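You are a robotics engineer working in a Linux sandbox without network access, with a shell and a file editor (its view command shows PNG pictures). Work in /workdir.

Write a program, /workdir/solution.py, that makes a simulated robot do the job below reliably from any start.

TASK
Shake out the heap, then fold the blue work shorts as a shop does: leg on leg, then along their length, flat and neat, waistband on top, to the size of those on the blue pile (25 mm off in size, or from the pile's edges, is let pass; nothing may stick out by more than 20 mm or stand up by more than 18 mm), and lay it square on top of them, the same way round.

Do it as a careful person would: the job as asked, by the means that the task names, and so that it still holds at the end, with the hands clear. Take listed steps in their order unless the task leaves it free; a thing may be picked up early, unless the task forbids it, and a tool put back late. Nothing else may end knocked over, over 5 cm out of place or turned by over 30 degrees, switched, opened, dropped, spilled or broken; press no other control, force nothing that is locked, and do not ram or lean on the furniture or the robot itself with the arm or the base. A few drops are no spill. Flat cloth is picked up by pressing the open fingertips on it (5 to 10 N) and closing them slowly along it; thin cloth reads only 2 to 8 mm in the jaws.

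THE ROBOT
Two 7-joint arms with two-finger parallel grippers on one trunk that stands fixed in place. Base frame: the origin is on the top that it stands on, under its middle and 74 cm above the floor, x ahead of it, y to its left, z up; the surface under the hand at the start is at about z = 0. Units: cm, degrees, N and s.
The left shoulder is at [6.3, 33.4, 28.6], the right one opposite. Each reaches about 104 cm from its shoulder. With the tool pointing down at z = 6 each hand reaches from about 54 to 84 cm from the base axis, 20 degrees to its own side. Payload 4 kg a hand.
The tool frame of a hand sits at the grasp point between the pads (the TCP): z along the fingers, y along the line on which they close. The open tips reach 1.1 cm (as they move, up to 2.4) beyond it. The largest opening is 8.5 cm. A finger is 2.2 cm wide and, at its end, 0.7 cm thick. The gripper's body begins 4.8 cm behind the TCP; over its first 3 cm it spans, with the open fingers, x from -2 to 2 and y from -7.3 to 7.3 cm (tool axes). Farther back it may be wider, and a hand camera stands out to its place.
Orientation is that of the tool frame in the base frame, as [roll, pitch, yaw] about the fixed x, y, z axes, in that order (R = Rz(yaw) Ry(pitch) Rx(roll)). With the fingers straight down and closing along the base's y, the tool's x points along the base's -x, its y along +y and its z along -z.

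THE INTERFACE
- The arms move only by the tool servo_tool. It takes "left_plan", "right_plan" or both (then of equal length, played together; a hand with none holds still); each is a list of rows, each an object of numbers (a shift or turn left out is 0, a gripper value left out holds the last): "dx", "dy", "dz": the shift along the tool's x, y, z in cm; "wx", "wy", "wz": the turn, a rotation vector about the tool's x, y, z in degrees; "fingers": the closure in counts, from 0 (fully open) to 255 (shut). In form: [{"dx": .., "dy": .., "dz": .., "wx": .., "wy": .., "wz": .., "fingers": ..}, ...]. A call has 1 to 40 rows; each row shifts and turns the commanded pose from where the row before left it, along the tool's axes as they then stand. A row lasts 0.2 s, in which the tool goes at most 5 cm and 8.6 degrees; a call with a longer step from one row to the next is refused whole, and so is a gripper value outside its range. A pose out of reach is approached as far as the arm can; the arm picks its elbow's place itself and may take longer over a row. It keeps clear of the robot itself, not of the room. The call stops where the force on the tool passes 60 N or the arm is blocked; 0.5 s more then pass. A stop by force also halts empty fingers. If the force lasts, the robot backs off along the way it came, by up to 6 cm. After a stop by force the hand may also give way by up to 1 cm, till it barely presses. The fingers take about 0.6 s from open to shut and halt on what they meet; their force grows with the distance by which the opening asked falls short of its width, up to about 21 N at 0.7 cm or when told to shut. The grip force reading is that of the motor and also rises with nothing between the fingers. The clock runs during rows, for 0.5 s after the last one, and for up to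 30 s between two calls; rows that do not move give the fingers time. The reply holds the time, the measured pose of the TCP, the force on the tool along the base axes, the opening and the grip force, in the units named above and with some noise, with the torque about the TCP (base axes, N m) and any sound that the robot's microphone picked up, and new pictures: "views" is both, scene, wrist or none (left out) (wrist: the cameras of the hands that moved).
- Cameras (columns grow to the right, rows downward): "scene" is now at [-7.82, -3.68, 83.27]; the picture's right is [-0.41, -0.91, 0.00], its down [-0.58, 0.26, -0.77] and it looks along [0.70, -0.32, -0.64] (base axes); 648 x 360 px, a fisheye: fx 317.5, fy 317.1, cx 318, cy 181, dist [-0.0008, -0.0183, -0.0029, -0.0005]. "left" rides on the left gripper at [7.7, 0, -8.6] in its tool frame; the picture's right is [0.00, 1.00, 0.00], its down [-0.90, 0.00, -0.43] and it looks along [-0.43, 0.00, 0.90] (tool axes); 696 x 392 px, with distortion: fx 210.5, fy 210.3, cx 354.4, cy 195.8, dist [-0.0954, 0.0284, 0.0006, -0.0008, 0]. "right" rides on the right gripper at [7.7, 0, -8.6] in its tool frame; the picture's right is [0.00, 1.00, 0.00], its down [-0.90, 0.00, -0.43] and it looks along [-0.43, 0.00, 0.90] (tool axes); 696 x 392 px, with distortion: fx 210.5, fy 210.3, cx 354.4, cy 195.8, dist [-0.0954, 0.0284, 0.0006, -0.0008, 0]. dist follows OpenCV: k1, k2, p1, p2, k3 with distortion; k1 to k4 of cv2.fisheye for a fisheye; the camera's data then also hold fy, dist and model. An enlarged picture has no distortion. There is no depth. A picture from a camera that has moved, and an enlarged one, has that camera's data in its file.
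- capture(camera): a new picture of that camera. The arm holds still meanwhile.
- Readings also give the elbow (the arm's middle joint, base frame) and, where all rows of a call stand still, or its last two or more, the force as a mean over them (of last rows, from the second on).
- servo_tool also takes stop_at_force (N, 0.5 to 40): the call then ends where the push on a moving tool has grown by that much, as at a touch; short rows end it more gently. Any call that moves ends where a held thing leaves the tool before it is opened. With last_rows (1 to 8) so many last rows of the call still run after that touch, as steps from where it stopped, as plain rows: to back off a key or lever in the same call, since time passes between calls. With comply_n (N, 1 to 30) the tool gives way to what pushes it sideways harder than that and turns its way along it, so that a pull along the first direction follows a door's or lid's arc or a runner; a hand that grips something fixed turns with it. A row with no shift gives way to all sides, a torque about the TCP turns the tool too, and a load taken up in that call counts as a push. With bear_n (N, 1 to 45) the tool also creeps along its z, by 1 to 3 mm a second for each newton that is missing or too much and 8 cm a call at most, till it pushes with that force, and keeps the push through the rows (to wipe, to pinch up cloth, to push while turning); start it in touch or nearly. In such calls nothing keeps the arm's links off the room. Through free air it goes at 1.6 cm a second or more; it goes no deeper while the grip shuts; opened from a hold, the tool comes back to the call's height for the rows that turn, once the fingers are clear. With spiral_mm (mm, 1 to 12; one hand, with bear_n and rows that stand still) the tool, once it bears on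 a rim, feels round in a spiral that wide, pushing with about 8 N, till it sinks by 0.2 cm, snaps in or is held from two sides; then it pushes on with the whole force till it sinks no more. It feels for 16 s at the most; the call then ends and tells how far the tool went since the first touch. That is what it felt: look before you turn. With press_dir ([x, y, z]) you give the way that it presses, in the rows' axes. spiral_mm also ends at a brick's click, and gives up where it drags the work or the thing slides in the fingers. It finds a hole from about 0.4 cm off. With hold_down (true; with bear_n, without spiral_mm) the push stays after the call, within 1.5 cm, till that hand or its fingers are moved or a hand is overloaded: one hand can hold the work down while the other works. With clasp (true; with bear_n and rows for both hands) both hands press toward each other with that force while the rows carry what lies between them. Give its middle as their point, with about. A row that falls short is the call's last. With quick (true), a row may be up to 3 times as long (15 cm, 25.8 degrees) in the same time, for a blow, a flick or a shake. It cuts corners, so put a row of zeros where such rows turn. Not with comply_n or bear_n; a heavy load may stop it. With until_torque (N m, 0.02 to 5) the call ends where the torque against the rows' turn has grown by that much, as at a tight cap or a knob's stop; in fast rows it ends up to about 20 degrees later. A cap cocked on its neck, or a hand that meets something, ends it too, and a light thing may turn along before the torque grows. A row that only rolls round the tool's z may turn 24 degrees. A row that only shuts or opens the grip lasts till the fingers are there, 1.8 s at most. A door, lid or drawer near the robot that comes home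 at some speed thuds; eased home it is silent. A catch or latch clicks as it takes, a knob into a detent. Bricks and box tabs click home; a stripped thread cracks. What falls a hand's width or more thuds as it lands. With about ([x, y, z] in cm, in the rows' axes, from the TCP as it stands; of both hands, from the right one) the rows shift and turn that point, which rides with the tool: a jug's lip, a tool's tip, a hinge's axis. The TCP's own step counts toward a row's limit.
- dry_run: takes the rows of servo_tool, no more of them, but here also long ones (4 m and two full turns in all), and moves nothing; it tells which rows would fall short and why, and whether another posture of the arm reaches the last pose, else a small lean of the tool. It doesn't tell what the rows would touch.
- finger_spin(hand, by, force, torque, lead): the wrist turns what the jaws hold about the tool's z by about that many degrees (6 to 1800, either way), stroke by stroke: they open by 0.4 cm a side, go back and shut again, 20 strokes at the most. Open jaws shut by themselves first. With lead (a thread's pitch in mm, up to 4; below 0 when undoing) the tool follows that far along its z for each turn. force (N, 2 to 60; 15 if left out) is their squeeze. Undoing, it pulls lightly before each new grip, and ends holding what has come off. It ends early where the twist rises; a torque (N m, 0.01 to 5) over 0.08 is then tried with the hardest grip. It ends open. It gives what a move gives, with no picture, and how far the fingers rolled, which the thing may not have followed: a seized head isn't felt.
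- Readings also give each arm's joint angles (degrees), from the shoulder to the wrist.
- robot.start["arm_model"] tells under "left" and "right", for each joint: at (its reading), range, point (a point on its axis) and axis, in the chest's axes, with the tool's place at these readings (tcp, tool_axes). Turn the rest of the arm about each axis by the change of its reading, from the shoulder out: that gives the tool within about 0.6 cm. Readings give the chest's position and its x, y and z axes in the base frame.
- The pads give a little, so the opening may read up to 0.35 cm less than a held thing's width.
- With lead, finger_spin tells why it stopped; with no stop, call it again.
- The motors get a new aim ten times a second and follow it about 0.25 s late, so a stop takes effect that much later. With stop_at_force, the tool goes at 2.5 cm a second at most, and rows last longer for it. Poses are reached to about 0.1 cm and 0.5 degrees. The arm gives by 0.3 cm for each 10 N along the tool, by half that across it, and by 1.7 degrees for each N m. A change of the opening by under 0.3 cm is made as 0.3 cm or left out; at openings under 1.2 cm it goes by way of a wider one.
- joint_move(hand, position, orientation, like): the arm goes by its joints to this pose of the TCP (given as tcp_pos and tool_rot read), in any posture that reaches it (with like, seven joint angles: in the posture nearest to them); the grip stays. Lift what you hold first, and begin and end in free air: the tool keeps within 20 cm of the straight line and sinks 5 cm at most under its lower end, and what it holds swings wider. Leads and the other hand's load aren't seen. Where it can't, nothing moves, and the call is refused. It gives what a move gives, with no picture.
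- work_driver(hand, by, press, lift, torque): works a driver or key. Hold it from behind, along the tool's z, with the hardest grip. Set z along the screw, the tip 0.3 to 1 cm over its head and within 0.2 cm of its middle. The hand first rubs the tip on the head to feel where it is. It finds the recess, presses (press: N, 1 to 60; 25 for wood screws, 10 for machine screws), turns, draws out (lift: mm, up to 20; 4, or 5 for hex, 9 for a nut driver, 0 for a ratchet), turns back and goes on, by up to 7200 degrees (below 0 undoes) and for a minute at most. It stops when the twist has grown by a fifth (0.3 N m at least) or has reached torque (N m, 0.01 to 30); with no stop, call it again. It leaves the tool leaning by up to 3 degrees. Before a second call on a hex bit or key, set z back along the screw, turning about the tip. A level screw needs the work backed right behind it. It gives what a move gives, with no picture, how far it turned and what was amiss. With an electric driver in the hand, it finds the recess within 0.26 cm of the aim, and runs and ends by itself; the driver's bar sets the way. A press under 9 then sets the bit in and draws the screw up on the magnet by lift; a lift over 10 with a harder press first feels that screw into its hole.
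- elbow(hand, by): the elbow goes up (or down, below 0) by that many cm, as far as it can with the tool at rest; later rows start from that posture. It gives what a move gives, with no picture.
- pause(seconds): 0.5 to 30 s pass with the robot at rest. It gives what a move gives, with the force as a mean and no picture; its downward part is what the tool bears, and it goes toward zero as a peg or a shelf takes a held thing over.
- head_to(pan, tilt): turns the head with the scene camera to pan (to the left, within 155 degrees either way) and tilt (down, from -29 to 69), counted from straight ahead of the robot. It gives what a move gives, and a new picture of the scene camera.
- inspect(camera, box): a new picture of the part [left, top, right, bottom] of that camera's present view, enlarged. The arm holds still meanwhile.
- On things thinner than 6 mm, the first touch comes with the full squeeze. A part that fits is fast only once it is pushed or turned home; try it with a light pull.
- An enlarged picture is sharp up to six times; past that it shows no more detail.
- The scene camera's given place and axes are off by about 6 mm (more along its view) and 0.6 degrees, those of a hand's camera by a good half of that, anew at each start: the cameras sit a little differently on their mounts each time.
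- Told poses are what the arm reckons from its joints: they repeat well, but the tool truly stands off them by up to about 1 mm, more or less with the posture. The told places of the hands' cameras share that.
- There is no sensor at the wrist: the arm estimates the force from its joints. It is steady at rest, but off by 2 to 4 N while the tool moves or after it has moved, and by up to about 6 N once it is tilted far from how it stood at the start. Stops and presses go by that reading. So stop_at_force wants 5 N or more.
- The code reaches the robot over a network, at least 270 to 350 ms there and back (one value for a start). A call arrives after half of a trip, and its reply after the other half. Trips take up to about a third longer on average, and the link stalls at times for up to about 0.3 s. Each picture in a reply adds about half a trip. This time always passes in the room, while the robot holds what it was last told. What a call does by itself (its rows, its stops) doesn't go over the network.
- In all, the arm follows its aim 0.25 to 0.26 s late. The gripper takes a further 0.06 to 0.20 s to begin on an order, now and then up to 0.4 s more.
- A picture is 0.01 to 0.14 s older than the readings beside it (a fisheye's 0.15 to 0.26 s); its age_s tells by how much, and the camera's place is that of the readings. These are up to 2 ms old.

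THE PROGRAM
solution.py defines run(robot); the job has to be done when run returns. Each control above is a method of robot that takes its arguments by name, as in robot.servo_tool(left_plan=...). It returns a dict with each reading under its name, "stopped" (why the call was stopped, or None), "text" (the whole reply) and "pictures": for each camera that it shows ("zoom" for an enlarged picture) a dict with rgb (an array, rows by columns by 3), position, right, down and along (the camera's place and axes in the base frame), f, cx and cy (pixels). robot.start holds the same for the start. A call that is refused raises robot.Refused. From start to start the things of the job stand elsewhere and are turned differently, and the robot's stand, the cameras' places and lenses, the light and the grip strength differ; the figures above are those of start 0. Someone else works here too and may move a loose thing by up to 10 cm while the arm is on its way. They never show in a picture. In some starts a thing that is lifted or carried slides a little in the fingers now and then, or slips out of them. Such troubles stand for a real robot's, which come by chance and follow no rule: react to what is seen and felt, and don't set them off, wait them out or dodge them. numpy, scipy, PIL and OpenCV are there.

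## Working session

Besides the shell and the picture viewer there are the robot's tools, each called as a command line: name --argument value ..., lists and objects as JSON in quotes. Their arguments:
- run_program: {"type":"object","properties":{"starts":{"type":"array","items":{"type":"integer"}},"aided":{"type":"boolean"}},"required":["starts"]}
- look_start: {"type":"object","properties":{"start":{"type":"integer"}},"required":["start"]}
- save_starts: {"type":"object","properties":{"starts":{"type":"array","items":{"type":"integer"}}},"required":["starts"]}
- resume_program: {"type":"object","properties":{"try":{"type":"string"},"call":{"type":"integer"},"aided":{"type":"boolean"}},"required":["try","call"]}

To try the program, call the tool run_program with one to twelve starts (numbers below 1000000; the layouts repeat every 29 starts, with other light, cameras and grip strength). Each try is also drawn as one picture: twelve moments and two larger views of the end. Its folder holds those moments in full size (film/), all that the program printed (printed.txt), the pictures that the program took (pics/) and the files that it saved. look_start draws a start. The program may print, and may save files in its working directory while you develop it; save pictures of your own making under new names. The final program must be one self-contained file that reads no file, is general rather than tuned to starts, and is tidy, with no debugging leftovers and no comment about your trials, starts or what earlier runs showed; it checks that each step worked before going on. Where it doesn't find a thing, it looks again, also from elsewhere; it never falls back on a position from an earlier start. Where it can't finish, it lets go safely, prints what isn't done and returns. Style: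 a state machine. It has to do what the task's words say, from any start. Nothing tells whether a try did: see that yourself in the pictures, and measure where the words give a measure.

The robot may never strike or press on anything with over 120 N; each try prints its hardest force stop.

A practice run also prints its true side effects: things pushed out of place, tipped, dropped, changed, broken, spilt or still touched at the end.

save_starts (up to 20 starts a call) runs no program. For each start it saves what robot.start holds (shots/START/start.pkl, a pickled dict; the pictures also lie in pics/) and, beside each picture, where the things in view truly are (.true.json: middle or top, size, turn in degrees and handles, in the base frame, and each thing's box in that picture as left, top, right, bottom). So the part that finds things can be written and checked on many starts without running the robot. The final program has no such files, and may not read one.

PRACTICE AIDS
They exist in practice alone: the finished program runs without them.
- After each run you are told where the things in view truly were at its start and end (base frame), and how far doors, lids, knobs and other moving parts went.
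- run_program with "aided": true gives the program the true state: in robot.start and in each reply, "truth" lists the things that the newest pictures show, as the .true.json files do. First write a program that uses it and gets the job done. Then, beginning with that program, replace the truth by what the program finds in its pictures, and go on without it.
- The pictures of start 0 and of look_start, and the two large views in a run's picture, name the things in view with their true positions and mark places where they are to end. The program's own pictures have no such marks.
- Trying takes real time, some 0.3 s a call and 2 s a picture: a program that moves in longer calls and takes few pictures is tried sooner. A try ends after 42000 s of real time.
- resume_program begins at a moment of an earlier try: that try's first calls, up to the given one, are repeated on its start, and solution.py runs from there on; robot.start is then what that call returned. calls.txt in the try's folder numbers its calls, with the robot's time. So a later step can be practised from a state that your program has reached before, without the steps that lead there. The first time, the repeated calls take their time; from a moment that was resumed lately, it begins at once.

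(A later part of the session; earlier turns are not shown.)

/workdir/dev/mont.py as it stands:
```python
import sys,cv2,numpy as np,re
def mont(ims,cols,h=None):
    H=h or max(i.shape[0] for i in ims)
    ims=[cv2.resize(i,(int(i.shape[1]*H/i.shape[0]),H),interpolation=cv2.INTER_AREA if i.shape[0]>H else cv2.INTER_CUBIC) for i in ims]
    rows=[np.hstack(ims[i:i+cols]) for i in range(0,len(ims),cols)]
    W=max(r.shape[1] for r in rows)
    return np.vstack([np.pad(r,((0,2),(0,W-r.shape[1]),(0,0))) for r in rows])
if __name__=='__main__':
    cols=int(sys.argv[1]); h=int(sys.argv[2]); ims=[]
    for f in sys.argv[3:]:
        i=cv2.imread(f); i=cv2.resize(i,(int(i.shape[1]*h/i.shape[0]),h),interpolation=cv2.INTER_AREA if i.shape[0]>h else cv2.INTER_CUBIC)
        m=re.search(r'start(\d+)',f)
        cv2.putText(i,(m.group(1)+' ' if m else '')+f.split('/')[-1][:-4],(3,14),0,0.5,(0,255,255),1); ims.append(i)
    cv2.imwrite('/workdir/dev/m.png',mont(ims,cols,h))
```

run_program --starts '[1,2,3,5,7,10,13,16,18,21,0,19]' --aided true

```text
start 1: the program ran to its end; ended at 423 s after 139 calls; force stops 0; side effects: work shorts is still touched; picture: runs/039_start1/film.png
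truly, at the start (base frame, cm): blue work shorts middle [51.6, -17.5, 3.2], its own corners (two of the hem, then the upper outer ends) [[47.2, -13.1, 0.1], [48.0, -24.2, 0.1], [45.5, -25.6, 2.6], [43.0, -12.3, 0.5]], the middle of its top edge [49.8, -25.9, 4.5], 20% lying open; folded blue work shorts middle [50.1, 20.1, 2.4], turned 105.0 degrees; folded blue work shorts middle [52.0, 19.7, 0.8], turned 102.0 degrees
truly, at the end (base frame, cm): blue work shorts middle [63.6, -12.0, 1.1], its own corners (two of the hem, then the upper outer ends) [[42.8, 0.9, 0.3], [74.1, -41.0, -15.9], [48.6, -15.6, 1.3], [60.7, 6.9, 12.2]], the middle of its top edge [56.5, 0.8, 2.2], 39% lying open; folded blue work shorts middle [50.1, 20.1, 2.4], turned 105.0 degrees; folded blue work shorts middle [52.0, 19.7, 0.8], turned 102.0 degrees

start 2: the program ran to its end; ended at 325 s after 117 calls; force stops 0; side effects: none; picture: runs/039_start2/film.png
truly, at the start (base frame, cm): blue work shorts middle [60.0, -19.2, 3.2], its own corners (two of the hem, then the upper outer ends) [[54.3, -16.6, 0.1], [58.9, -26.7, 0.1], [57.1, -28.9, 2.6], [50.1, -17.3, 0.5]], the middle of its top edge [61.2, -27.7, 4.5], 19% lying open; folded blue work shorts middle [57.2, 22.9, 2.4], turned 102.0 degrees; folded blue work shorts middle [58.9, 22.6, 0.8], turned 100.0 degrees
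truly, at the end (base frame, cm): blue work shorts middle [59.7, 20.9, 4.2], its own corners (two of the hem, then the upper outer ends) [[54.4, 35.6, 4.0], [48.8, 32.9, 4.7], [43.9, 21.2, 3.6], [44.6, 23.1, 4.0]], the middle of its top edge [47.2, 5.9, 5.5], 32% lying open
The shorts lie folded on the pile.

start 3: the program ran to its end; ended at 275 s after 99 calls; force stops 0; side effects: none; picture: runs/039_start3/film.png
truly, at the start (base frame, cm): blue work shorts middle [61.5, -17.7, 3.2], its own corners (two of the hem, then the upper outer ends) [[55.7, -15.4, 0.1], [61.0, -25.2, 0.1], [59.3, -27.5, 2.6], [51.5, -16.5, 0.5]], the middle of its top edge [63.4, -26.1, 4.5], 20% lying open; folded blue work shorts middle [61.6, 25.4, 2.4], turned 93.0 degrees; folded blue work shorts middle [63.5, 25.6, 0.8], turned 90.0 degrees
truly, at the end (base frame, cm): blue work shorts middle [63.4, 22.4, 4.2], its own corners (two of the hem, then the upper outer ends) [[59.0, 38.1, 4.6], [56.0, 35.5, 4.1], [47.8, 24.3, 3.9], [48.5, 28.5, 3.8]], the middle of its top edge [48.4, 10.4, 5.7], 32% lying open
The shorts lie folded on the pile.

start 5: the program ran to its end; ended at 246 s after 86 calls; force stops 0; side effects: none; picture: runs/039_start5/film.png
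truly, at the start (base frame, cm): blue work shorts middle [69.7, -20.3, 3.2], its own corners (two of the hem, then the upper outer ends) [[65.5, -15.7, 0.1], [65.7, -26.8, 0.1], [63.2, -28.1, 2.6], [61.3, -14.7, 0.5]], the middle of its top edge [67.5, -28.7, 4.5], 20% lying open; folded blue work shorts middle [62.6, 22.6, 2.4], turned 81.0 degrees; folded blue work shorts middle [64.2, 21.6, 0.8], turned 78.0 degrees
truly, at the end (base frame, cm): blue work shorts middle [63.5, 20.0, 4.1], its own corners (two of the hem, then the upper outer ends) [[61.0, 36.8, 3.4], [58.8, 35.8, 3.9], [49.3, 27.9, 4.0], [51.8, 29.1, 4.9]], the middle of its top edge [46.3, 11.8, 6.9], 32% lying open
The shorts lie folded on the pile.

start 7: the program ran to its end; ended at 274 s after 98 calls; force stops 0; side effects: none; picture: runs/039_start7/film.png
truly, at the start (base frame, cm): blue work shorts middle [70.1, -16.7, 3.2], its own corners (two of the hem, then the upper outer ends) [[65.7, -12.3, 0.1], [66.5, -23.4, 0.1], [64.0, -24.8, 2.6], [61.5, -11.5, 0.5]], the middle of its top edge [68.3, -25.2, 4.5], 19% lying open; folded blue work shorts middle [55.9, 19.2, 2.4], turned 93.0 degrees; folded blue work shorts middle [57.8, 19.3, 0.8], turned 91.0 degrees
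truly, at the end (base frame, cm): blue work shorts middle [58.0, 17.0, 4.1], its own corners (two of the hem, then the upper outer ends) [[52.7, 32.8, 3.7], [49.4, 32.4, 4.6], [42.1, 19.5, 4.6], [43.6, 22.3, 4.1]], the middle of its top edge [43.4, 4.4, 6.2], 32% lying open
The shorts lie folded on the pile.

start 10: the program ran to its end; ended at 258 s after 93 calls; force stops 0; side effects: none; picture: runs/039_start10/film.png
truly, at the start (base frame, cm): blue work shorts middle [65.9, -17.0, 3.2], its own corners (two of the hem, then the upper outer ends) [[61.5, -12.6, 0.1], [62.3, -23.7, 0.1], [59.9, -25.2, 2.6], [57.3, -11.9, 0.5]], the middle of its top edge [64.2, -25.5, 4.5], 19% lying open; folded blue work shorts middle [58.5, 25.9, 2.4], turned 93.0 degrees; folded blue work shorts middle [60.4, 26.0, 0.8], turned 91.0 degrees
truly, at the end (base frame, cm): blue work shorts middle [55.3, 17.1, 3.7], its own corners (two of the hem, then the upper outer ends) [[52.4, 39.6, 3.6], [43.4, 7.1, 0.2], [39.2, 4.7, 0.8], [45.5, 28.3, 5.7]], the middle of its top edge [45.6, 13.4, 6.8], 41% lying open; folded blue work shorts middle [58.5, 25.9, 2.4], turned 93.0 degrees

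start 13: the program ran to its end; ended at 355 s after 124 calls; force stops 0; side effects: none; picture: runs/039_start13/film.png
truly, at the start (base frame, cm): blue work shorts middle [53.5, -19.4, 3.2], its own corners (two of the hem, then the upper outer ends) [[49.5, -14.6, 0.1], [49.3, -25.8, 0.1], [46.7, -27.0, 2.6], [45.4, -13.5, 0.5]], the middle of its top edge [51.0, -27.7, 4.5], 19% lying open; folded blue work shorts middle [46.0, 19.9, 2.4], turned 86.0 degrees; folded blue work shorts middle [48.0, 19.5, 0.8], turned 84.0 degrees
truly, at the end (base frame, cm): blue work shorts middle [43.7, 16.7, 4.3], its own corners (two of the hem, then the upper outer ends) [[45.6, 34.3, 3.4], [30.8, 16.4, 0.1], [26.2, 15.5, 2.2], [32.6, 20.7, 7.4]], the middle of its top edge [32.0, 2.6, 3.6], 35% lying open

start 16: the program ran to its end; ended at 429 s after 135 calls; force stops 0; side effects: work shorts is still touched; picture: runs/039_start16/film.png
truly, at the start (base frame, cm): blue work shorts middle [66.1, -17.6, 3.2], its own corners (two of the hem, then the upper outer ends) [[61.2, -13.7, 0.1], [63.3, -24.7, 0.1], [61.0, -26.4, 2.6], [57.0, -13.4, 0.5]], the middle of its top edge [65.3, -26.2, 4.5], 20% lying open; folded blue work shorts middle [56.6, 23.0, 2.4], turned 95.0 degrees; folded blue work shorts middle [58.5, 23.1, 0.8], turned 92.0 degrees
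truly, at the end (base frame, cm): blue work shorts middle [39.7, 18.6, 8.8], its own corners (two of the hem, then the upper outer ends) [[33.9, -6.5, 1.5], [37.0, 39.9, 38.1], [41.6, 32.0, 0.1], [39.5, -2.4, 0.4]], the middle of its top edge [40.8, 13.0, 0.5], 28% lying open; folded blue work shorts middle [56.6, 23.0, 2.4], turned 95.0 degrees; folded blue work shorts middle [58.5, 23.1, 0.8], turned 92.0 degrees
Setback: leg doesn't lie on leg
Setback: a move was stopped: stopped in row 14 (right hand): the arm was blocked; the commanded pose is now the measured one

start 18: the program ran to its end; ended at 414 s after 132 calls; force stops 0; side effects: none; picture: runs/039_start18/film.png
truly, at the start (base frame, cm): blue work shorts middle [66.4, -20.9, 3.2], its own corners (two of the hem, then the upper outer ends) [[62.2, -16.3, 0.1], [62.4, -27.4, 0.1], [59.9, -28.7, 2.6], [58.0, -15.3, 0.5]], the middle of its top edge [64.2, -29.2, 4.5], 19% lying open; folded blue work shorts middle [55.3, 19.8, 2.4], turned 98.0 degrees; folded blue work shorts middle [57.1, 19.7, 0.8], turned 95.0 degrees
truly, at the end (base frame, cm): blue work shorts middle [55.4, 16.1, 4.2], its own corners (two of the hem, then the upper outer ends) [[38.3, 12.6, 1.0], [53.2, 40.4, 0.1], [39.7, 10.6, 2.5], [43.3, 9.7, 3.8]], the middle of its top edge [51.3, -3.1, 2.1], 37% lying open
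Setback: leg doesn't lie on leg

start 21: the program ran to its end; ended at 297 s after 98 calls; force stops 0; side effects: none; picture: runs/039_start21/film.png
truly, at the start (base frame, cm): blue work shorts middle [70.0, -16.9, 3.2], its own corners (two of the hem, then the upper outer ends) [[64.6, -13.7, 0.1], [68.1, -24.3, 0.1], [66.1, -26.3, 2.6], [60.3, -14.0, 0.5]], the middle of its top edge [70.3, -25.5, 4.5], 20% lying open; folded blue work shorts middle [62.8, 21.6, 2.4], turned 86.0 degrees; folded blue work shorts middle [64.7, 21.1, 0.8], turned 83.0 degrees
truly, at the end (base frame, cm): blue work shorts middle [64.1, 19.1, 4.1], its own corners (two of the hem, then the upper outer ends) [[60.7, 34.7, 3.3], [57.0, 34.2, 4.7], [49.0, 24.7, 4.1], [50.3, 26.4, 4.8]], the middle of its top edge [48.6, 7.7, 5.3], 32% lying open
The shorts lie folded on the pile.

start 0: the program ran to its end; ended at 454 s after 141 calls; force stops 0; side effects: work shorts is still touched; picture: runs/039_start0/film.png
truly, at the start (base frame, cm): blue work shorts middle [46.5, -47.0, 3.2], its own corners (two of the hem, then the upper outer ends) [[45.5, -40.8, 0.1], [39.6, -50.2, 0.1], [36.8, -49.9, 2.6], [42.6, -37.7, 0.5]], the middle of its top edge [40.1, -52.7, 4.5], 19% lying open; folded blue work shorts middle [67.9, -14.3, 2.4], turned 57.0 degrees; folded blue work shorts middle [69.0, -15.6, 0.8], turned 54.0 degrees
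truly, at the end (base frame, cm): blue work shorts middle [36.2, 17.4, 23.1], its own corners (two of the hem, then the upper outer ends) [[34.4, 22.6, 8.4], [36.9, 23.0, 0.1], [31.4, 9.6, 20.8], [32.2, 17.6, 52.2]], the middle of its top edge [33.5, 15.3, 39.2], 11% lying open
Setback: leg doesn't lie on leg
Setback: an arm can't get where it should

start 19: the program ran to its end; ended at 400 s after 150 calls; force stops 0; side effects: work shorts is still touched; picture: runs/039_start19/film.png
truly, at the start (base frame, cm): blue work shorts middle [63.7, 39.5, 3.2], its own corners (two of the hem, then the upper outer ends) [[57.6, 38.1, 0.1], [67.5, 33.0, 0.1], [67.4, 30.1, 2.6], [54.7, 34.9, 0.5]], the middle of its top edge [69.9, 33.6, 4.5], 20% lying open; folded blue work shorts middle [28.7, 59.5, 2.4], turned 135.0 degrees; folded blue work shorts middle [30.0, 61.0, 0.8], turned 132.0 degrees
truly, at the end (base frame, cm): blue work shorts middle [38.3, 59.5, 8.2], its own corners (two of the hem, then the upper outer ends) [[29.8, 67.7, 3.8], [28.1, 48.8, 3.8], [35.9, 43.2, 4.0], [27.3, 55.1, 8.4]], the middle of its top edge [42.7, 45.2, 3.0], 21% lying open; folded blue work shorts middle [28.7, 59.5, 2.4], turned 135.0 degrees; folded blue work shorts middle [30.0, 61.0, 0.8], turned 132.0 degrees
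Setback: a move was stopped: stopped in row 1 (right hand): the arm was blocked; the commanded pose is now the measured one
Setback: a move was stopped: stopped in row 7 (right hand): the arm was blocked (hand on the other arm); the commanded pose is now the measured one
Setback: it found no way there; nothing moved
Setback: it found no way there; nothing moved
Setback: it found no way there; nothing moved
Setback: it found no way there; nothing moved
Setback: it found no way there; nothing moved
Setback: it found no way there; nothing moved
Setback: it found no way there; nothing moved
Setback: it found no way there; nothing moved
Setback: it found no way there; nothing moved
Setback: it found no way there; nothing moved
```

```bash
cd /workdir && python3 dev/brief.py 039
```

```text
## 0 L57.6@66 r:W0+10/0.77 trueL59 | s51.0 | pair@96 l:H0+4/0.65 r:W0+9/0.77 | s53.9 | pair@126 l:H0+5/0.65 r:H1+1/0.59 | whang@144 l:W1+3/1.04 r:W0+3/0.53 | open@154 open0.91 top4.4 | NOTE ends -0.8 [45,45.25] | NOTE gap 6.8 at 42.0 -1.1 | NOTE gap 2.8 at 42.0 -1.2 | hhang@189 l:H0+25/0.24 r:W1+17/0.36 | NOTE halved 0.236 [ 24.2 -15.4] 17.6 area 1183 seam [0.323 3.42  4.06 ] | halved@199 open0.51 top3.1 | SETBACK leg doesn't lie on leg | L47.2@226 l:H0+20/0.48 trueL52 | L71.0@253 r:H1+2/0.53 trueL61 | s53.4 | pair@284 l:H0+2/0.32 r:H1+3/0.48 | s46.6 | pair@310 l:W1+3/0.48 r:H1+3/0.48 | s41.3 | pair@344 l:W1+3/0.48 r:H0+2/0.36 | s53.9 | pair@373 l:W1+3/0.48 r:H1+2/0.41 | s54.0 | pair@406 l:H0+2/0.77 r:H1+3/0.41 | pair [-30.   0.] [ 71.  -25.5] 10.0 0.0 | s45.9 | pair@420 l:H0+2/0.77 r:H1+2/0.41 | SHORT 24.9 time: 434.9 | left_tcp_pos: [34.58, 15.34, 55.0] | left_tool_rot | SHORT 24.4 time: 435.9 | left_tcp_pos: [34.82, 16.89, 55.17] | left_tool_ro | SHORT 23.9 time: 437.0 | left_tcp_pos: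 [34.85, 17.67, 55.24] | left_tool_ro | SHORT 23.3 time: 438.1 | left_tcp_pos: [34.9, 18.57, 55.38] | left_tool_rot | SETBACK an arm can't get where it should
## 1 L50.8@62 r:W1+8/0.48 trueL60 | L60.5@90 l:H1+5/0.54 trueL63 | s53.9 | pair@119 l:H1+5/0.51 r:H0+2/0.41 | pair [-33.   0.] [68. -6.] 20.0 1.1 | s46.0 | pair@134 l:H1+5/0.51 r:H0+2/0.41 | pair [-33.   0.] [68. -6.] 20.0 1.1 | s38.0 | pair@150 l:H1+5/0.51 r:H0+2/0.41 | s52.8 | pair@181 l:H1+6/0.54 r:W1+3/0.44 | s54.0 | pair@212 l:H1+6/0.54 r:H0+3/0.31 | s38.8 | pair@238 l:W1+3/0.85 r:H0+3/0.31 | s53.8 | pair@269 l:W1+3/0.37 r:H1+5/0.48 | L56.6@287 l:W1+3/0.37 trueL64 | s54.2 | pair@319 l:W1+3/0.37 r:H1+3/0.41 | pair [-22.  13.] [ 68. -18.] 10.0 0.4 | s54.1 | pair@339 l:W1+3/0.37 r:H1+3/0.41 | L55.8@356 l:W1+3/0.37 trueL64 | s54.0 | pair@392 l:W1+3/0.37 r:H1+2/0.41 | pair [-23.  13.] [ 68. -18.] 10.0 0.4 | s54.1 | pair@411 l:W1+3/0.37 r:H1+3/0.41
## 2 L52.2@55 r:W1+7/0.49 trueL59 | s54.0 | pair@91 l:H1+3/0.41 r:W1+6/0.49 | s42.3 | pair@116 l:H1+3/0.41 r:W0+3/0.49 | s53.8 | pair@140 l:H0+2/0.57 r:W0+3/0.49 | s53.8 | pair@164 l:H0+2/0.57 r:H1+1/0.68 | pair [-23.   0.] [69.5 -9. ] 20.0 0.6 | s53.8 | pair@180 l:H0+2/0.57 r:H1+1/0.68 | pair [-25.   0.] [71.  -7.5] 20.0 0.3 | s46.0 | pair@195 l:H0+2/0.57 r:H1+1/0.68 | whang@212 l:W1+2/0.43 r:W0+3/0.76 | open@222 open0.79 top5.0 | NOTE ends 0.2 [45,45] | NOTE gap 6.8 at 41.9 0.1 | NOTE gap 2.5 at 41.9 0.6 | hhang@254 l:W1+17/0.43 r:H0+24/0.41 | NOTE halved 0.104 [ 21.4 -12.6] -38.1 area 1197 seam [0.128 3.58  4.22 ] | halved@264 open0.49 top4.3 | fhang@281 l:H0+14/0.49 r:W0+28/0.59 | FINAL placed own [[12.6,0.1],[11.4,6.2],[1.2,13.3],[3,12.2],[-14.1,13.3]] z [5.1,5.2,3.8,5] top 7.2 quad [[-15.6,-12.8],[13.8,-13.5],[11.4,6.2],[-15.3,13.3]] | NOTE done [-15.9 -14.6] [14.5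 13. ] seam [0.109 5.18  4.22 ] | FINAL final own [[13,0.1],[11.5,6.1],[1.1,13.4],[2.8,12.3],[-14.5,13.3]] z [4,4.7,3.6,4] top 6.3 quad [[-15.9,-13.3],[13.9,-13.6],[11.5,6.1],[-16.1,13.3]]
## 3 L67.4@54 r:W0+12/0.44 trueL62 | s51.2 | pair@85 l:H0+4/0.7 r:W0+10/0.44 | pair [-17. -26.] [77. -9.] 0.0 0.1 | s51.9 | pair@100 l:H0+4/0.7 r:W0+10/0.44 | s54.0 | pair@125 l:H0+4/0.67 r:H1+1/0.59 | pair [-27.   8.] [ 71.  -16.5] 10.0 0.0 | s54.0 | pair@141 l:H0+4/0.67 r:H1+1/0.59 | whang@162 l:W1+3/1.0 r:W0+3/0.63 | open@173 open0.9 top4.1 | NOTE ends 0.6 [44.5,44.75] | NOTE gap 6.2 at 41.5 0.8 | NOTE gap 1.8 at 41.5 0.6 | hhang@206 l:W1+17/0.63 r:H0+24/0.48 | NOTE halved 0.058 [ 21.3 -11.1] -39.4 area 1143 seam [0.099 2.94  4.54 ] | halved@215 open0.48 top3.9 | fhang@233 l:H0+17/0.63 r:W0+28/0.67 | FINAL placed own [[12.8,2.2],[10.2,5.1],[-0.3,13.6],[3.8,13],[-13.8,13.9]] z [4.7,4.9,4.4,3.8] top 7.9 quad [[-16.3,-11],[12.8,-13.3],[14.2,2.5],[-15.5,13.9]] | NOTE done [-15.2 -14.2] [15.1 13.9] seam [0.089 3.9   3.74 ] | FINAL final own [[12.8,1.9],[10.4,5.1],[-0.4,13.8],[3.8,12.9],[-14.3,14]] z [4.6,4.1,3.9,3.8] top 6.7 quad [[-16.6,-11.4],[12.9,-13.5],[11.3,5.5],[-16.3,13.8]]
## 5 L63.6@53 r:W0+10/0.6 trueL60 | s54.0 | pair@84 l:H0+2/0.4 r:W0+9/0.56 | s53.9 | pair@113 l:H0+2/0.4 r:H1+9/0.28 | whang@134 l:W1+2/0.64 r:W0+3/0.52 | open@144 open0.9 top5.5 | NOTE ends 0.9 [45.75,46.25] | NOTE gap 6.2 at 42.9 1.0 | NOTE gap 1.8 at 42.9 1.4 | hhang@177 l:W1+17/0.36 r:H1+25/0.4 | NOTE halved 0.107 [ 21.3 -15.4] -24.0 area 1217 seam [0.103 3.9   4.7  ] | halved@188 open0.51 top3.5 | fhang@206 l:H0+19/0.52 r:W1+29/0.68 | FINAL placed own [[13.9,3.9],[12.5,5.8],[3.2,13.7],[4.4,11.5],[-13.2,14.1]] z [3.4,3.9,4.9,6.2] top 7.3 quad [[11.9,-13.3],[13.8,5.6],[-13.1,14.9],[-16.1,-11]] | NOTE done [-15.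  -14.6] [15.2 14.4] seam [0.116 3.74  4.86 ] | FINAL final own [[13.8,3.8],[12.4,5.8],[3.2,14],[4.7,11.7],[-13.2,14.4]] z [3.4,3.9,4,4.9] top 6.9 quad [[10.3,-14.8],[13.7,5.6],[-13.7,14.5],[-16.3,-11.2]]
## 7 L50.1@51 r:H1+4/0.7 trueL55 | L69.1@79 l:H0+2/0.39 trueL69 | L65.3@93 l:H0+2/0.39 trueL68 | s53.9 | pair@127 l:H0+2/0.39 r:H1+4/0.47 | pair [-29.   0.] [71.  -7.5] 20.0 0.4 | s46.0 | pair@142 l:H0+2/0.39 r:H1+4/0.47 | whang@159 l:W1+2/0.43 r:W0+3/0.97 | open@169 open0.9 top5.2 | NOTE ends 0.6 [46.75,44.75] | NOTE gap 6.2 at 42.1 0.5 | NOTE gap 2.0 at 42.1 0.8 | hhang@202 l:W1+17/0.9 r:H0+25/0.39 | NOTE halved 0.084 [21.9 -9.4] -44.1 area 1186 seam [0.114 3.9   4.06 ] | halved@213 open0.5 top3.3 | fhang@229 l:H0+18/0.66 r:W0+29/0.47 | FINAL placed own [[13.9,2.6],[13.9,5.9],[1.6,14],[4.3,12.4],[-13.2,13.7]] z [3.8,4.6,4.8,4.3] top 7.0 quad [[-15.3,-12.1],[12.5,-14],[13.9,5.9],[-14.3,14.3]] | NOTE done [-15.4 -15.3] [15.7 14.5] seam [0.117 3.74  4.22 ] | FINAL final own [[14.1,2.6],[13.9,5.9],[1.6,14.1],[4.3,12.4],[-13.6,13.9]] z [3.7,4.6,4.6,4.1] top 6.2 quad [[-15.5,-11.9],[12.7,-13.9],[13.9,5.9],[-14.6,14.5]]
## 10 L63.2@52 r:W0+10/0.66 trueL60 | s50.6 | pair@85 l:H0+4/0.63 r:W0+10/0.63 | s53.9 | pair@109 l:H0+4/0.49 r:H1+1/0.63 | pair [-31.   0.] [71. -9.] 10.0 0.0 | s46.1 | pair@124 l:H0+4/0.49 r:H1+1/0.63 | whang@146 l:W1+3/0.63 r:W0+2/0.84 | open@157 open0.9 top5.1 | NOTE ends 0.9 [45.75,44.5] | NOTE gap 5.5 at 41.9 0.9 | NOTE gap 0.8 at 41.9 1.2 | hhang@184 l:W1+17/1.01 r:H0+24/0.66 | NOTE halved 0.081 [ 21.2 -14.1] -35.6 area 1181 seam [0.116 3.9   4.86 ] | halved@194 open0.49 top3.3 | fhang@212 l:H0+19/1.05 r:W1+28/0.35 | FINAL placed own [[14,5.3],[-18,16.1],[-20.1,20.4],[3,12.9],[-10.5,13.1]] z [3.5,0.2,1.3,5.8] top 10.5 quad [[12,-13.6],[15.2,5.6],[-20.1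,20.4],[-26.9,4]] | NOTE done [-23.9 -13.1] [15.6 18.7] seam [0.1  3.1  4.54] | FINAL final own [[14,5.4],[-18,16.1],[-20.2,20.4],[3.1,12.9],[-11.8,13.5]] z [3.6,0.2,0.8,5.7] top 7.8 quad [[12,-13.8],[15.2,5.6],[-20.2,20.4],[-27,4]]
## 13 L62.5@47 r:W0+10/0.59 trueL60 | s53.9 | pair@80 l:H0+1/0.41 r:W0+10/0.55 | s53.8 | pair@110 l:H0+1/0.41 r:H1+18/0.22 | pair [-30.   0.] [68.  -7.5] 20.0 2.0 | s46.1 | pair@125 l:H0+1/0.37 r:H1+17/0.22 | pair [-40.   0.] [68. -3.] 20.0 1.2 | s38.0 | pair@141 l:H0+1/0.37 r:H1+17/0.22 | s53.9 | pair@170 l:H0+1/0.37 r:W0+1/0.44 | s53.9 | pair@208 l:H0+1/0.37 r:H1+3/0.37 | whang@225 l:W1+3/0.93 r:W0+3/0.33 | open@236 open0.78 top5.2 | NOTE ends 0.9 [43.5,45] | NOTE gap 5.0 at 40.9 1.1 | NOTE gap 0.8 at 40.9 1.0 | hhang@269 l:W0+17/0.3 r:H0+24/0.55 | NOTE halved 0.144 [21.4 -9.4] -40.8 area 1108 seam [0.135 4.06  4.7  ] | halved@279 open0.46 top5.1 | fhang@309 l:H0+15/0.33 r:H0+26/0.44 | FINAL placed own [[14.1,1.3],[-4.6,14.9],[-5.5,19.4],[0.2,13.1],[-17.7,12.6]] z [3.4,0.2,3.4,8.6] top 8.6 quad [[-11,-13.7],[13.2,-13.3],[3.8,15.8],[-19.4,12.5]] | NOTE done [-17.7 -14.1] [15.1 19. ] seam [0.093 2.94  2.62 ] | FINAL final own [[14.3,1.4],[-4.6,14.9],[-5.8,19.4],[-0.1,13.4],[-18.2,12.8]] z [3.4,0.1,2.2,7.4] top 7.4 quad [[-10.9,-14.1],[13.2,-13.3],[3.8,16],[-19.5,12.7]]
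## 16 L48.8@57 r:W1+7/0.43 trueL58 | L69.5@84 l:H1+3/0.36 trueL68 | s54.0 | pair@115 l:H1+3/0.36 r:H0+2/0.43 | whang@137 l:W0+3/0.59 r:W1+2/0.82 | open@147 open0.9 top4.6 | NOTE ends 1.9 [46,44] | NOTE gap 6.8 at 41.4 2.0 | NOTE gap 2.2 at 41.4 2.4 | hhang@180 l:W1+17/0.73 r:H1+25/0.23 | NOTE halved 0.173 [24.5 -4.5] -49.0 area 1208 seam [0.24 3.42 2.46] | halved@190 open0.5 top3.9 | SETBACK leg doesn't lie on leg | L49.0@216 r:W1+2/0.76 trueL50 | L41.6@247 l:H1+7/0.73 trueL39 | L45.8@264 l:H1+10/0.73 trueL42 | L45.9@279 l:H1+11/0.63 trueL42 | L39.3@293 l:H1+11/0.63 trueL41 | L44.5@322 r:W1+10/0.63 trueL52 | s47.3 | pair@354 l:H0+2/0.4 r:W1+12/0.63 | s48.2 | pair@381 l:H1+2/0.36 r:W1+12/0.63 | SETBACK a move was stopped: stopped in row 14 (right hand): the arm was blo | L71.0@409 l:H1+2/0.36 trueL69
## 18 L49.8@53 r:W1+7/0.52 trueL60 | L64.4@84 l:H1+3/0.4 trueL73 | s54.0 | pair@119 l:H1+4/0.4 r:H0+3/0.36 | whang@143 l:W0+3/0.48 r:W1+2/0.44 | open@154 open0.89 top4.5 | NOTE ends 0.1 [44.75,43] | NOTE gap 6.2 at 40.4 0.2 | NOTE gap 2.2 at 40.4 0.6 | hhang@189 l:W0+17/0.84 r:H0+25/0.24 | NOTE halved 0.184 [25.2 -4.9] -50.1 area 1222 seam [0.014 1.5   1.98 ] | halved@199 open0.52 top5.4 | SETBACK leg doesn't lie on leg | L70.7@231 r:H0+5/0.32 trueL70 | s53.9 | pair@268 l:H1+3/0.44 r:H0+4/0.32 | whang@287 l:W0+2/0.92 r:W1+2/1.0 | open@298 open0.87 top4.8 | NOTE ends 1.9 [45,42.75] | NOTE gap 5.8 at 40.1 2.0 | NOTE gap 1.8 at 40.1 2.4 | hhang@334 l:W1+17/0.72 r:H0+26/0.28 | NOTE halved 0.173 [24.8 -5.7] -47.7 area 1202 seam [0.023 1.66  1.66 ] | halved@344 open0.52 top5.6 | fhang@370 l:H1+16/0.4 r:W1+25/0.52 | FINAL placed own [[-4.2,18.5],[21.2,-0.1],[-5.8,17.6],[-7.9,13.8],[-21,7.7]] z [1.2,0.1,3.9,4.1] top 9.1 quad [[11.1,-15],[22.1,-0.8],[-4.2,18.5],[-21,7.7]] | NOTE done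 [-20.7 -14.8] [19.2 15.7] seam [1.10e-02 9.34e+00 1.11e+01] | FINAL final own [[-4.2,18.6],[21.3,-0.1],[-6.3,17.5],[-7.7,14],[-21.5,7.9]] z [1,0.1,2.5,3.8] top 7.8 quad [[11.1,-15.1],[22.2,-0.7],[-4.2,18.6],[-21.5,7.9]]
## 19 L49.0@81 l:W1+2/0.87 trueL52 | L61.0@108 r:H1+6/0.65 trueL60 | s49.0 | pair@141 l:W1+10/0.93 r:H1+6/0.65 | s36.3 | pair@168 l:W1+9/0.93 r:W0+3/0.47 | s54.0 | pair@198 l:W1+11/0.93 r:H1+3/0.25 | s38.7 | pair@225 l:W0+2/0.78 r:H1+3/0.19 | s54.1 | pair@256 l:H0+1/0.53 r:H1+2/0.19 | whang@275 l:W1+2/0.47 r:W0+3/1.08 | open@286 open0.88 top6.1 | NOTE ends 0.4 [45.75,46.5] | NOTE gap 6.5 at 43.0 0.6 | NOTE gap 1.8 at 43.0 0.5 | hhang@315 l:H0+24/0.37 r:W0+18/0.84 | NOTE halved 0.110 [39.8 -6. ] 32.6 area 1113 seam [0.108 2.94  5.02 ] | halved@325 open0.47 top4.3 | fhang@352 l:H0+17/0.93 r:H0+25/0.65 | SHORT 1.3 time: 356.6 | left_tcp_pos: [32.16, 75.43, 7.38] | left_tool_rot: | SHORT 1.2 time: 357.8 | left_tcp_pos: [32.06, 75.38, 7.43] | left_tool_rot: | SETBACK a move was stopped: stopped in row 1 (right hand): the arm was bloc | SETBACK a move was stopped: stopped in row 7 (right hand): the arm was bloc | SETBACK it found no way there; nothing moved | SETBACK it found no way there; nothing moved | SETBACK it found no way there; nothing moved | SETBACK it found no way there; nothing moved | SETBACK it found no way there; nothing moved | SETBACK it found no way there; nothing moved | SETBACK it found no way there; nothing moved | SETBACK it found no way there; nothing moved | SETBACK it found no way there; nothing moved | SETBACK it found no way there; nothing moved
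## 21 L65.3@61 r:W0+11/0.53 trueL61 | s50.7 | pair@93 l:H0+3/0.53 r:W0+6/0.43 | pair [-17. -25.] [71.  -7.5] 10.0 0.1 | s50.3 | pair@109 l:H0+3/0.53 r:W0+7/0.43 | s54.1 | pair@138 l:H0+3/0.53 r:H1+2/0.37 | pair [-30.   0.] [ 71.  -10.5] 10.0 0.0 | s46.1 | pair@153 l:H0+3/0.53 r:H1+2/0.37 | whang@181 l:W1+3/0.28 r:W0+3/0.65 | open@192 open0.91 top4.3 | NOTE ends 0.5 [45.25,45] | NOTE gap 7.5 at 42.0 1.0 | NOTE gap 2.2 at 42.0 1.1 | hhang@221 l:W1+17/0.53 r:H0+24/0.37 | NOTE halved 0.103 [20.4 -5.2] -53.0 area 1209 seam [0.119 4.06  3.9  ] | halved@233 open0.5 top3.5 | fhang@252 l:H0+17/0.56 r:W1+29/0.53 | FINAL placed own [[12.4,3],[11.9,6.6],[2.1,13.8],[3.6,12.7],[-14.5,13.1]] z [3.3,5.5,4.8,6] top 7.1 quad [[12.2,-13.6],[12.9,6.4],[-14.8,13.6],[-14.7,-13.2]] | NOTE done [-15.7 -14.2] [14.8 14.4] seam [0.122 3.74  4.06 ] | FINAL final own [[12.9,3],[12.2,6.6],[2.3,14.1],[4,12.9],[-14.7,13.6]] z [3.3,4.7,4.1,4.8] top 6.2 quad [[11.8,-14],[13,6.2],[-15.4,14.1],[-15.1,-12.9]]
```

```bash
cd /workdir && for s in 2 3 5 7 21 10 13 18; do echo "## $s"; grep -E "^(VAR|PAT|fold|pile)" runs/039_start$s/log.txt | cut -c1-220; done; python3 dev/mont.py 4 380 $(for s in 2 3 5 7 21 10 13 18; do ls runs/039_start$s/v*_final.jpg; done)
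```

```text
## 2
VAR {'limit': 420, 'quit': 1, 'long': 51, 'wsweep': 0.5, 'hstretch': 1.2, 'hfit': 0.14, 'hseam': 2.2, 'fopen': 5.2, 'finset': 2.5, 'fback': 1.5, 'fsweep': 2.0, 'pat': 0.7}
pile 0.072 [57.3 23. ] 101.9
pile 0.075 [57.3 23. ] 101.8
pile 0.099 [57.4 22.6] 101.1
fold [28.3  0.5] [40.8 30.3] 0.003
PAT [(25.1, 23), (25.1, 4)] 7.1
PAT [(25.1, 14)] 7.1
PAT [(12, 25), (13, 3.5)] 6.8
PAT [(2.5, 15)] 6.8
PAT [(2.5, 3)] 6.3
## 3
VAR {'limit': 420, 'quit': 1, 'long': 51, 'wsweep': 0.5, 'hstretch': 0.6, 'hfit': 0.14, 'hseam': 2.2, 'fopen': 5.2, 'finset': 2.5, 'fback': 1.5, 'fsweep': 0, 'pat': 0.3}
pile 0.082 [61.7 25.4] 92.7
pile 1.0 [0. 0.] 0.0
pile 0.1 [61.7 24.8] 91.6
fold [26.8  0.7] [44.8 28.8] 0.045
PAT [(25.1, 23), (25.1, 4)] 6.7
PAT [(25.1, 14)] 6.8
PAT [(12, 25), (13, 3.5)] 6.7
PAT [(2.5, 15)] 6.7
PAT [(2.5, 3)] 6.7
## 5
VAR {'limit': 420, 'quit': 1, 'long': 51, 'wsweep': 2.5, 'hstretch': 1.2, 'hfit': 0.14, 'hseam': 2.2, 'fopen': 5.2, 'finset': 2.5, 'fback': 1.5, 'fsweep': 0, 'pat': 0.3}
pile 0.073 [62.8 22.3] 80.0
pile 1.0 [0. 0.] 0.0
pile 0.106 [62.7 21.7] 79.2
fold [27.1  0.2] [47.8 28.9] 0.035
PAT [(25.1, 23), (25.1, 4)] 7.3
PAT [(25.1, 14)] 7.3
PAT [(12, 25), (13, 3.5)] 7.3
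PAT [(2.5, 15)] 7.3
PAT [(2.5, 3)] 6.9
## 7
VAR {'limit': 420, 'quit': 1, 'long': 51, 'wsweep': 2.5, 'hstretch': 0.6, 'hfit': 0.14, 'hseam': 2.2, 'fopen': 5.2, 'finset': 2.5, 'fback': 1.5, 'fsweep': 2.0, 'pat': 0.7}
pile 0.068 [56.1 19.1] 92.6
pile 1.0 [0. 0.] 0.0
pile 0.068 [56.1 19.2] 92.6
pile 0.07 [56.1 19.1] 92.5
pile 0.099 [56.6 18.7] 93.4
fold [27.1  0.7] [46.2 28.6] 0.047
PAT [(25.1, 23), (25.1, 4)] 6.9
PAT [(25.1, 14)] 6.9
PAT [(12, 25), (13, 3.5)] 6.9
PAT [(2.5, 15)] 6.9
PAT [(2.5, 3)] 6.2
## 21
VAR {'limit': 420, 'quit': 1, 'long': 51, 'wsweep': 2.5, 'hstretch': 1.2, 'hfit': 0.14, 'hseam': 2.2, 'fopen': 5.2, 'finset': 2.5, 'fback': 1.5, 'fsweep': 0, 'pat': 0.7}
pile 0.07 [62.8 21.4] 84.9
pile 1.0 [0. 0.] 0.0
pile 0.105 [63.1 21. ] 85.4
fold [28.6  0.7] [44.6 30.3] 0.003
PAT [(25.1, 23), (25.1, 4)] 6.7
PAT [(25.1, 14)] 6.7
PAT [(12, 25), (13, 3.5)] 6.7
PAT [(2.5, 15)] 6.7
PAT [(2.5, 3)] 6.2
## 10
VAR {'limit': 420, 'quit': 1, 'long': 51, 'wsweep': 2.5, 'hstretch': 1.2, 'hfit': 0.14, 'hseam': 2.2, 'fopen': 5.2, 'finset': 2.5, 'fback': 1.5, 'fsweep': 0, 'pat': 0.7}
pile 0.091 [58.5 25.7] 92.7
pile 1.0 [0. 0.] 0.0
pile 0.102 [58.5 25.2] 92.1
fold [27.5  0.5] [46.8 29. ] 0.035
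PAT [(25.1, 23), (25.1, 4)] 10.5
PAT [(25.1, 14)] 10.5
PAT [(12, 25), (13, 3.5)] 10.1
PAT [(2.5, 15)] 10.1
PAT [(2.5, 3)] 7.8
## 13
VAR {'limit': 420, 'quit': 1, 'long': 51, 'wsweep': 0.5, 'hstretch': 0.6, 'hfit': 0.14, 'hseam': 2.2, 'fopen': 5.2, 'finset': 2.5, 'fback': 1.5, 'fsweep': 0, 'pat': 0.3}
pile 0.067 [46.3 19.7] 85.6
pile 0.066 [46.3 19.6] 85.0
pile 0.429 [43.7  8.5] -96.6
pile 0.046 [46.5 19.6] 86.6
fold [27.5  4.5] [44.7 28.8] 0.044
PAT [(25.1, 23), (25.1, 4)] 8.6
PAT [(25.1, 14)] 8.6
PAT [(12, 25), (13, 3.5)] 8.7
PAT [(2.5, 15)] 7.4
PAT [(2.5, 3)] 7.4
## 18
VAR {'limit': 420, 'quit': 1, 'long': 51, 'wsweep': 0.5, 'hstretch': 0.6, 'hfit': 0.14, 'hseam': 2.2, 'fopen': 5.2, 'finset': 2.5, 'fback': 1.5, 'fsweep': 0, 'pat': 0.7}
pile 0.071 [55.3 19.9] 96.8
pile 0.065 [55.2 19.8] 96.8
pile 0.065 [55.2 19.8] 96.8
pile 1.0 [0. 0.] 0.0
pile 0.554 [55.1 12.4] -110.7
pile 0.632 [55.3 17.7] 139.8
fold [29.4  2.3] [48.1 28.5] 0.045
PAT [(25.1, 23), (25.1, 4)] 9.1
PAT [(25.1, 14)] 9.1
PAT [(12, 25), (13, 3.5)] 7.8
PAT [(2.5, 15)] 7.8
PAT [(2.5, 3)] 7.8
```

View /workdir/dev/m.png

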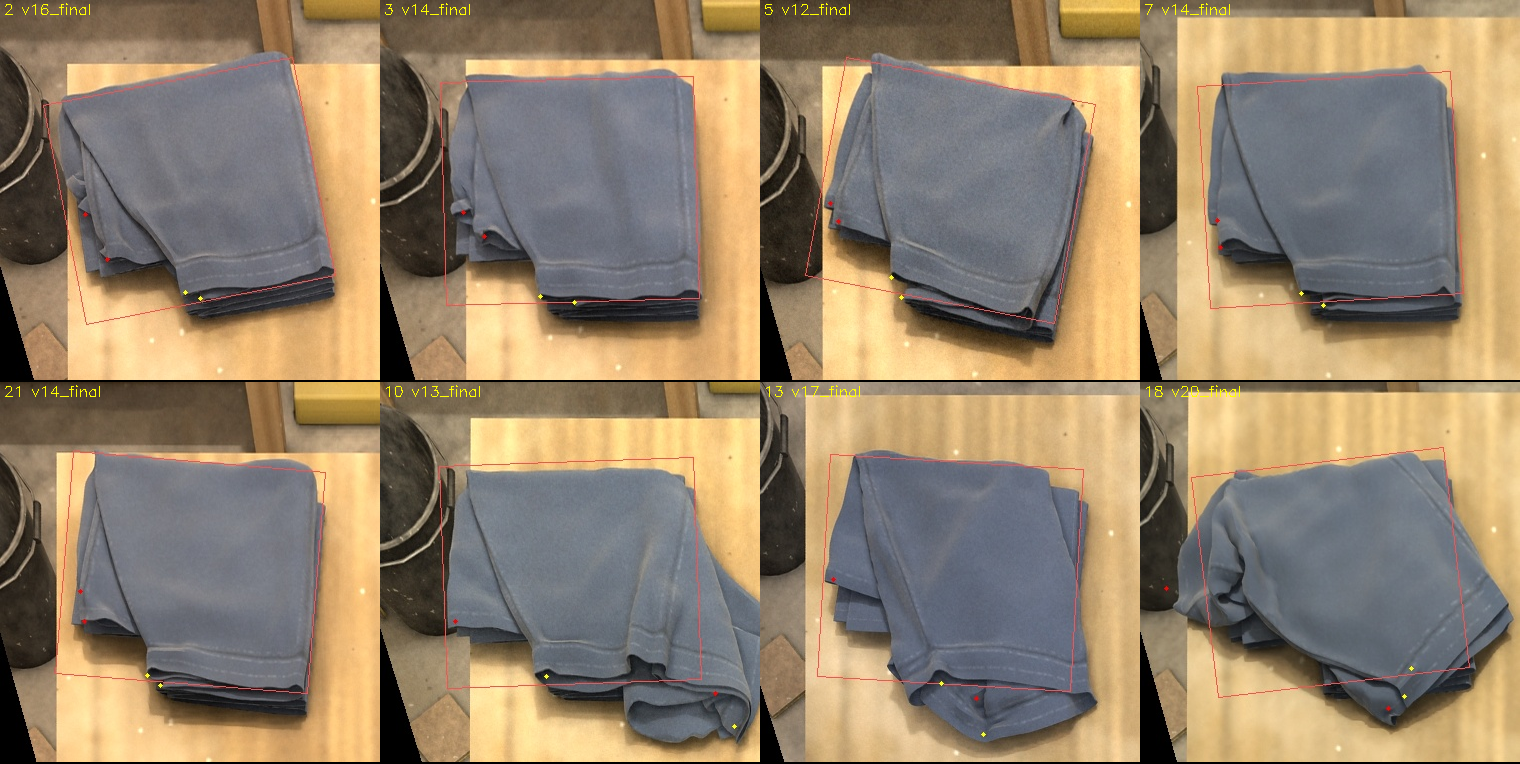

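```bash
cd /workdir && python3 dev/mont.py 5 330 $(for s in 0 16 18 13; do ls runs/039_start$s/v*_{whang,open,gap,hhang,halved}.jpg | head -5; done)
```

```text
(no output)
```

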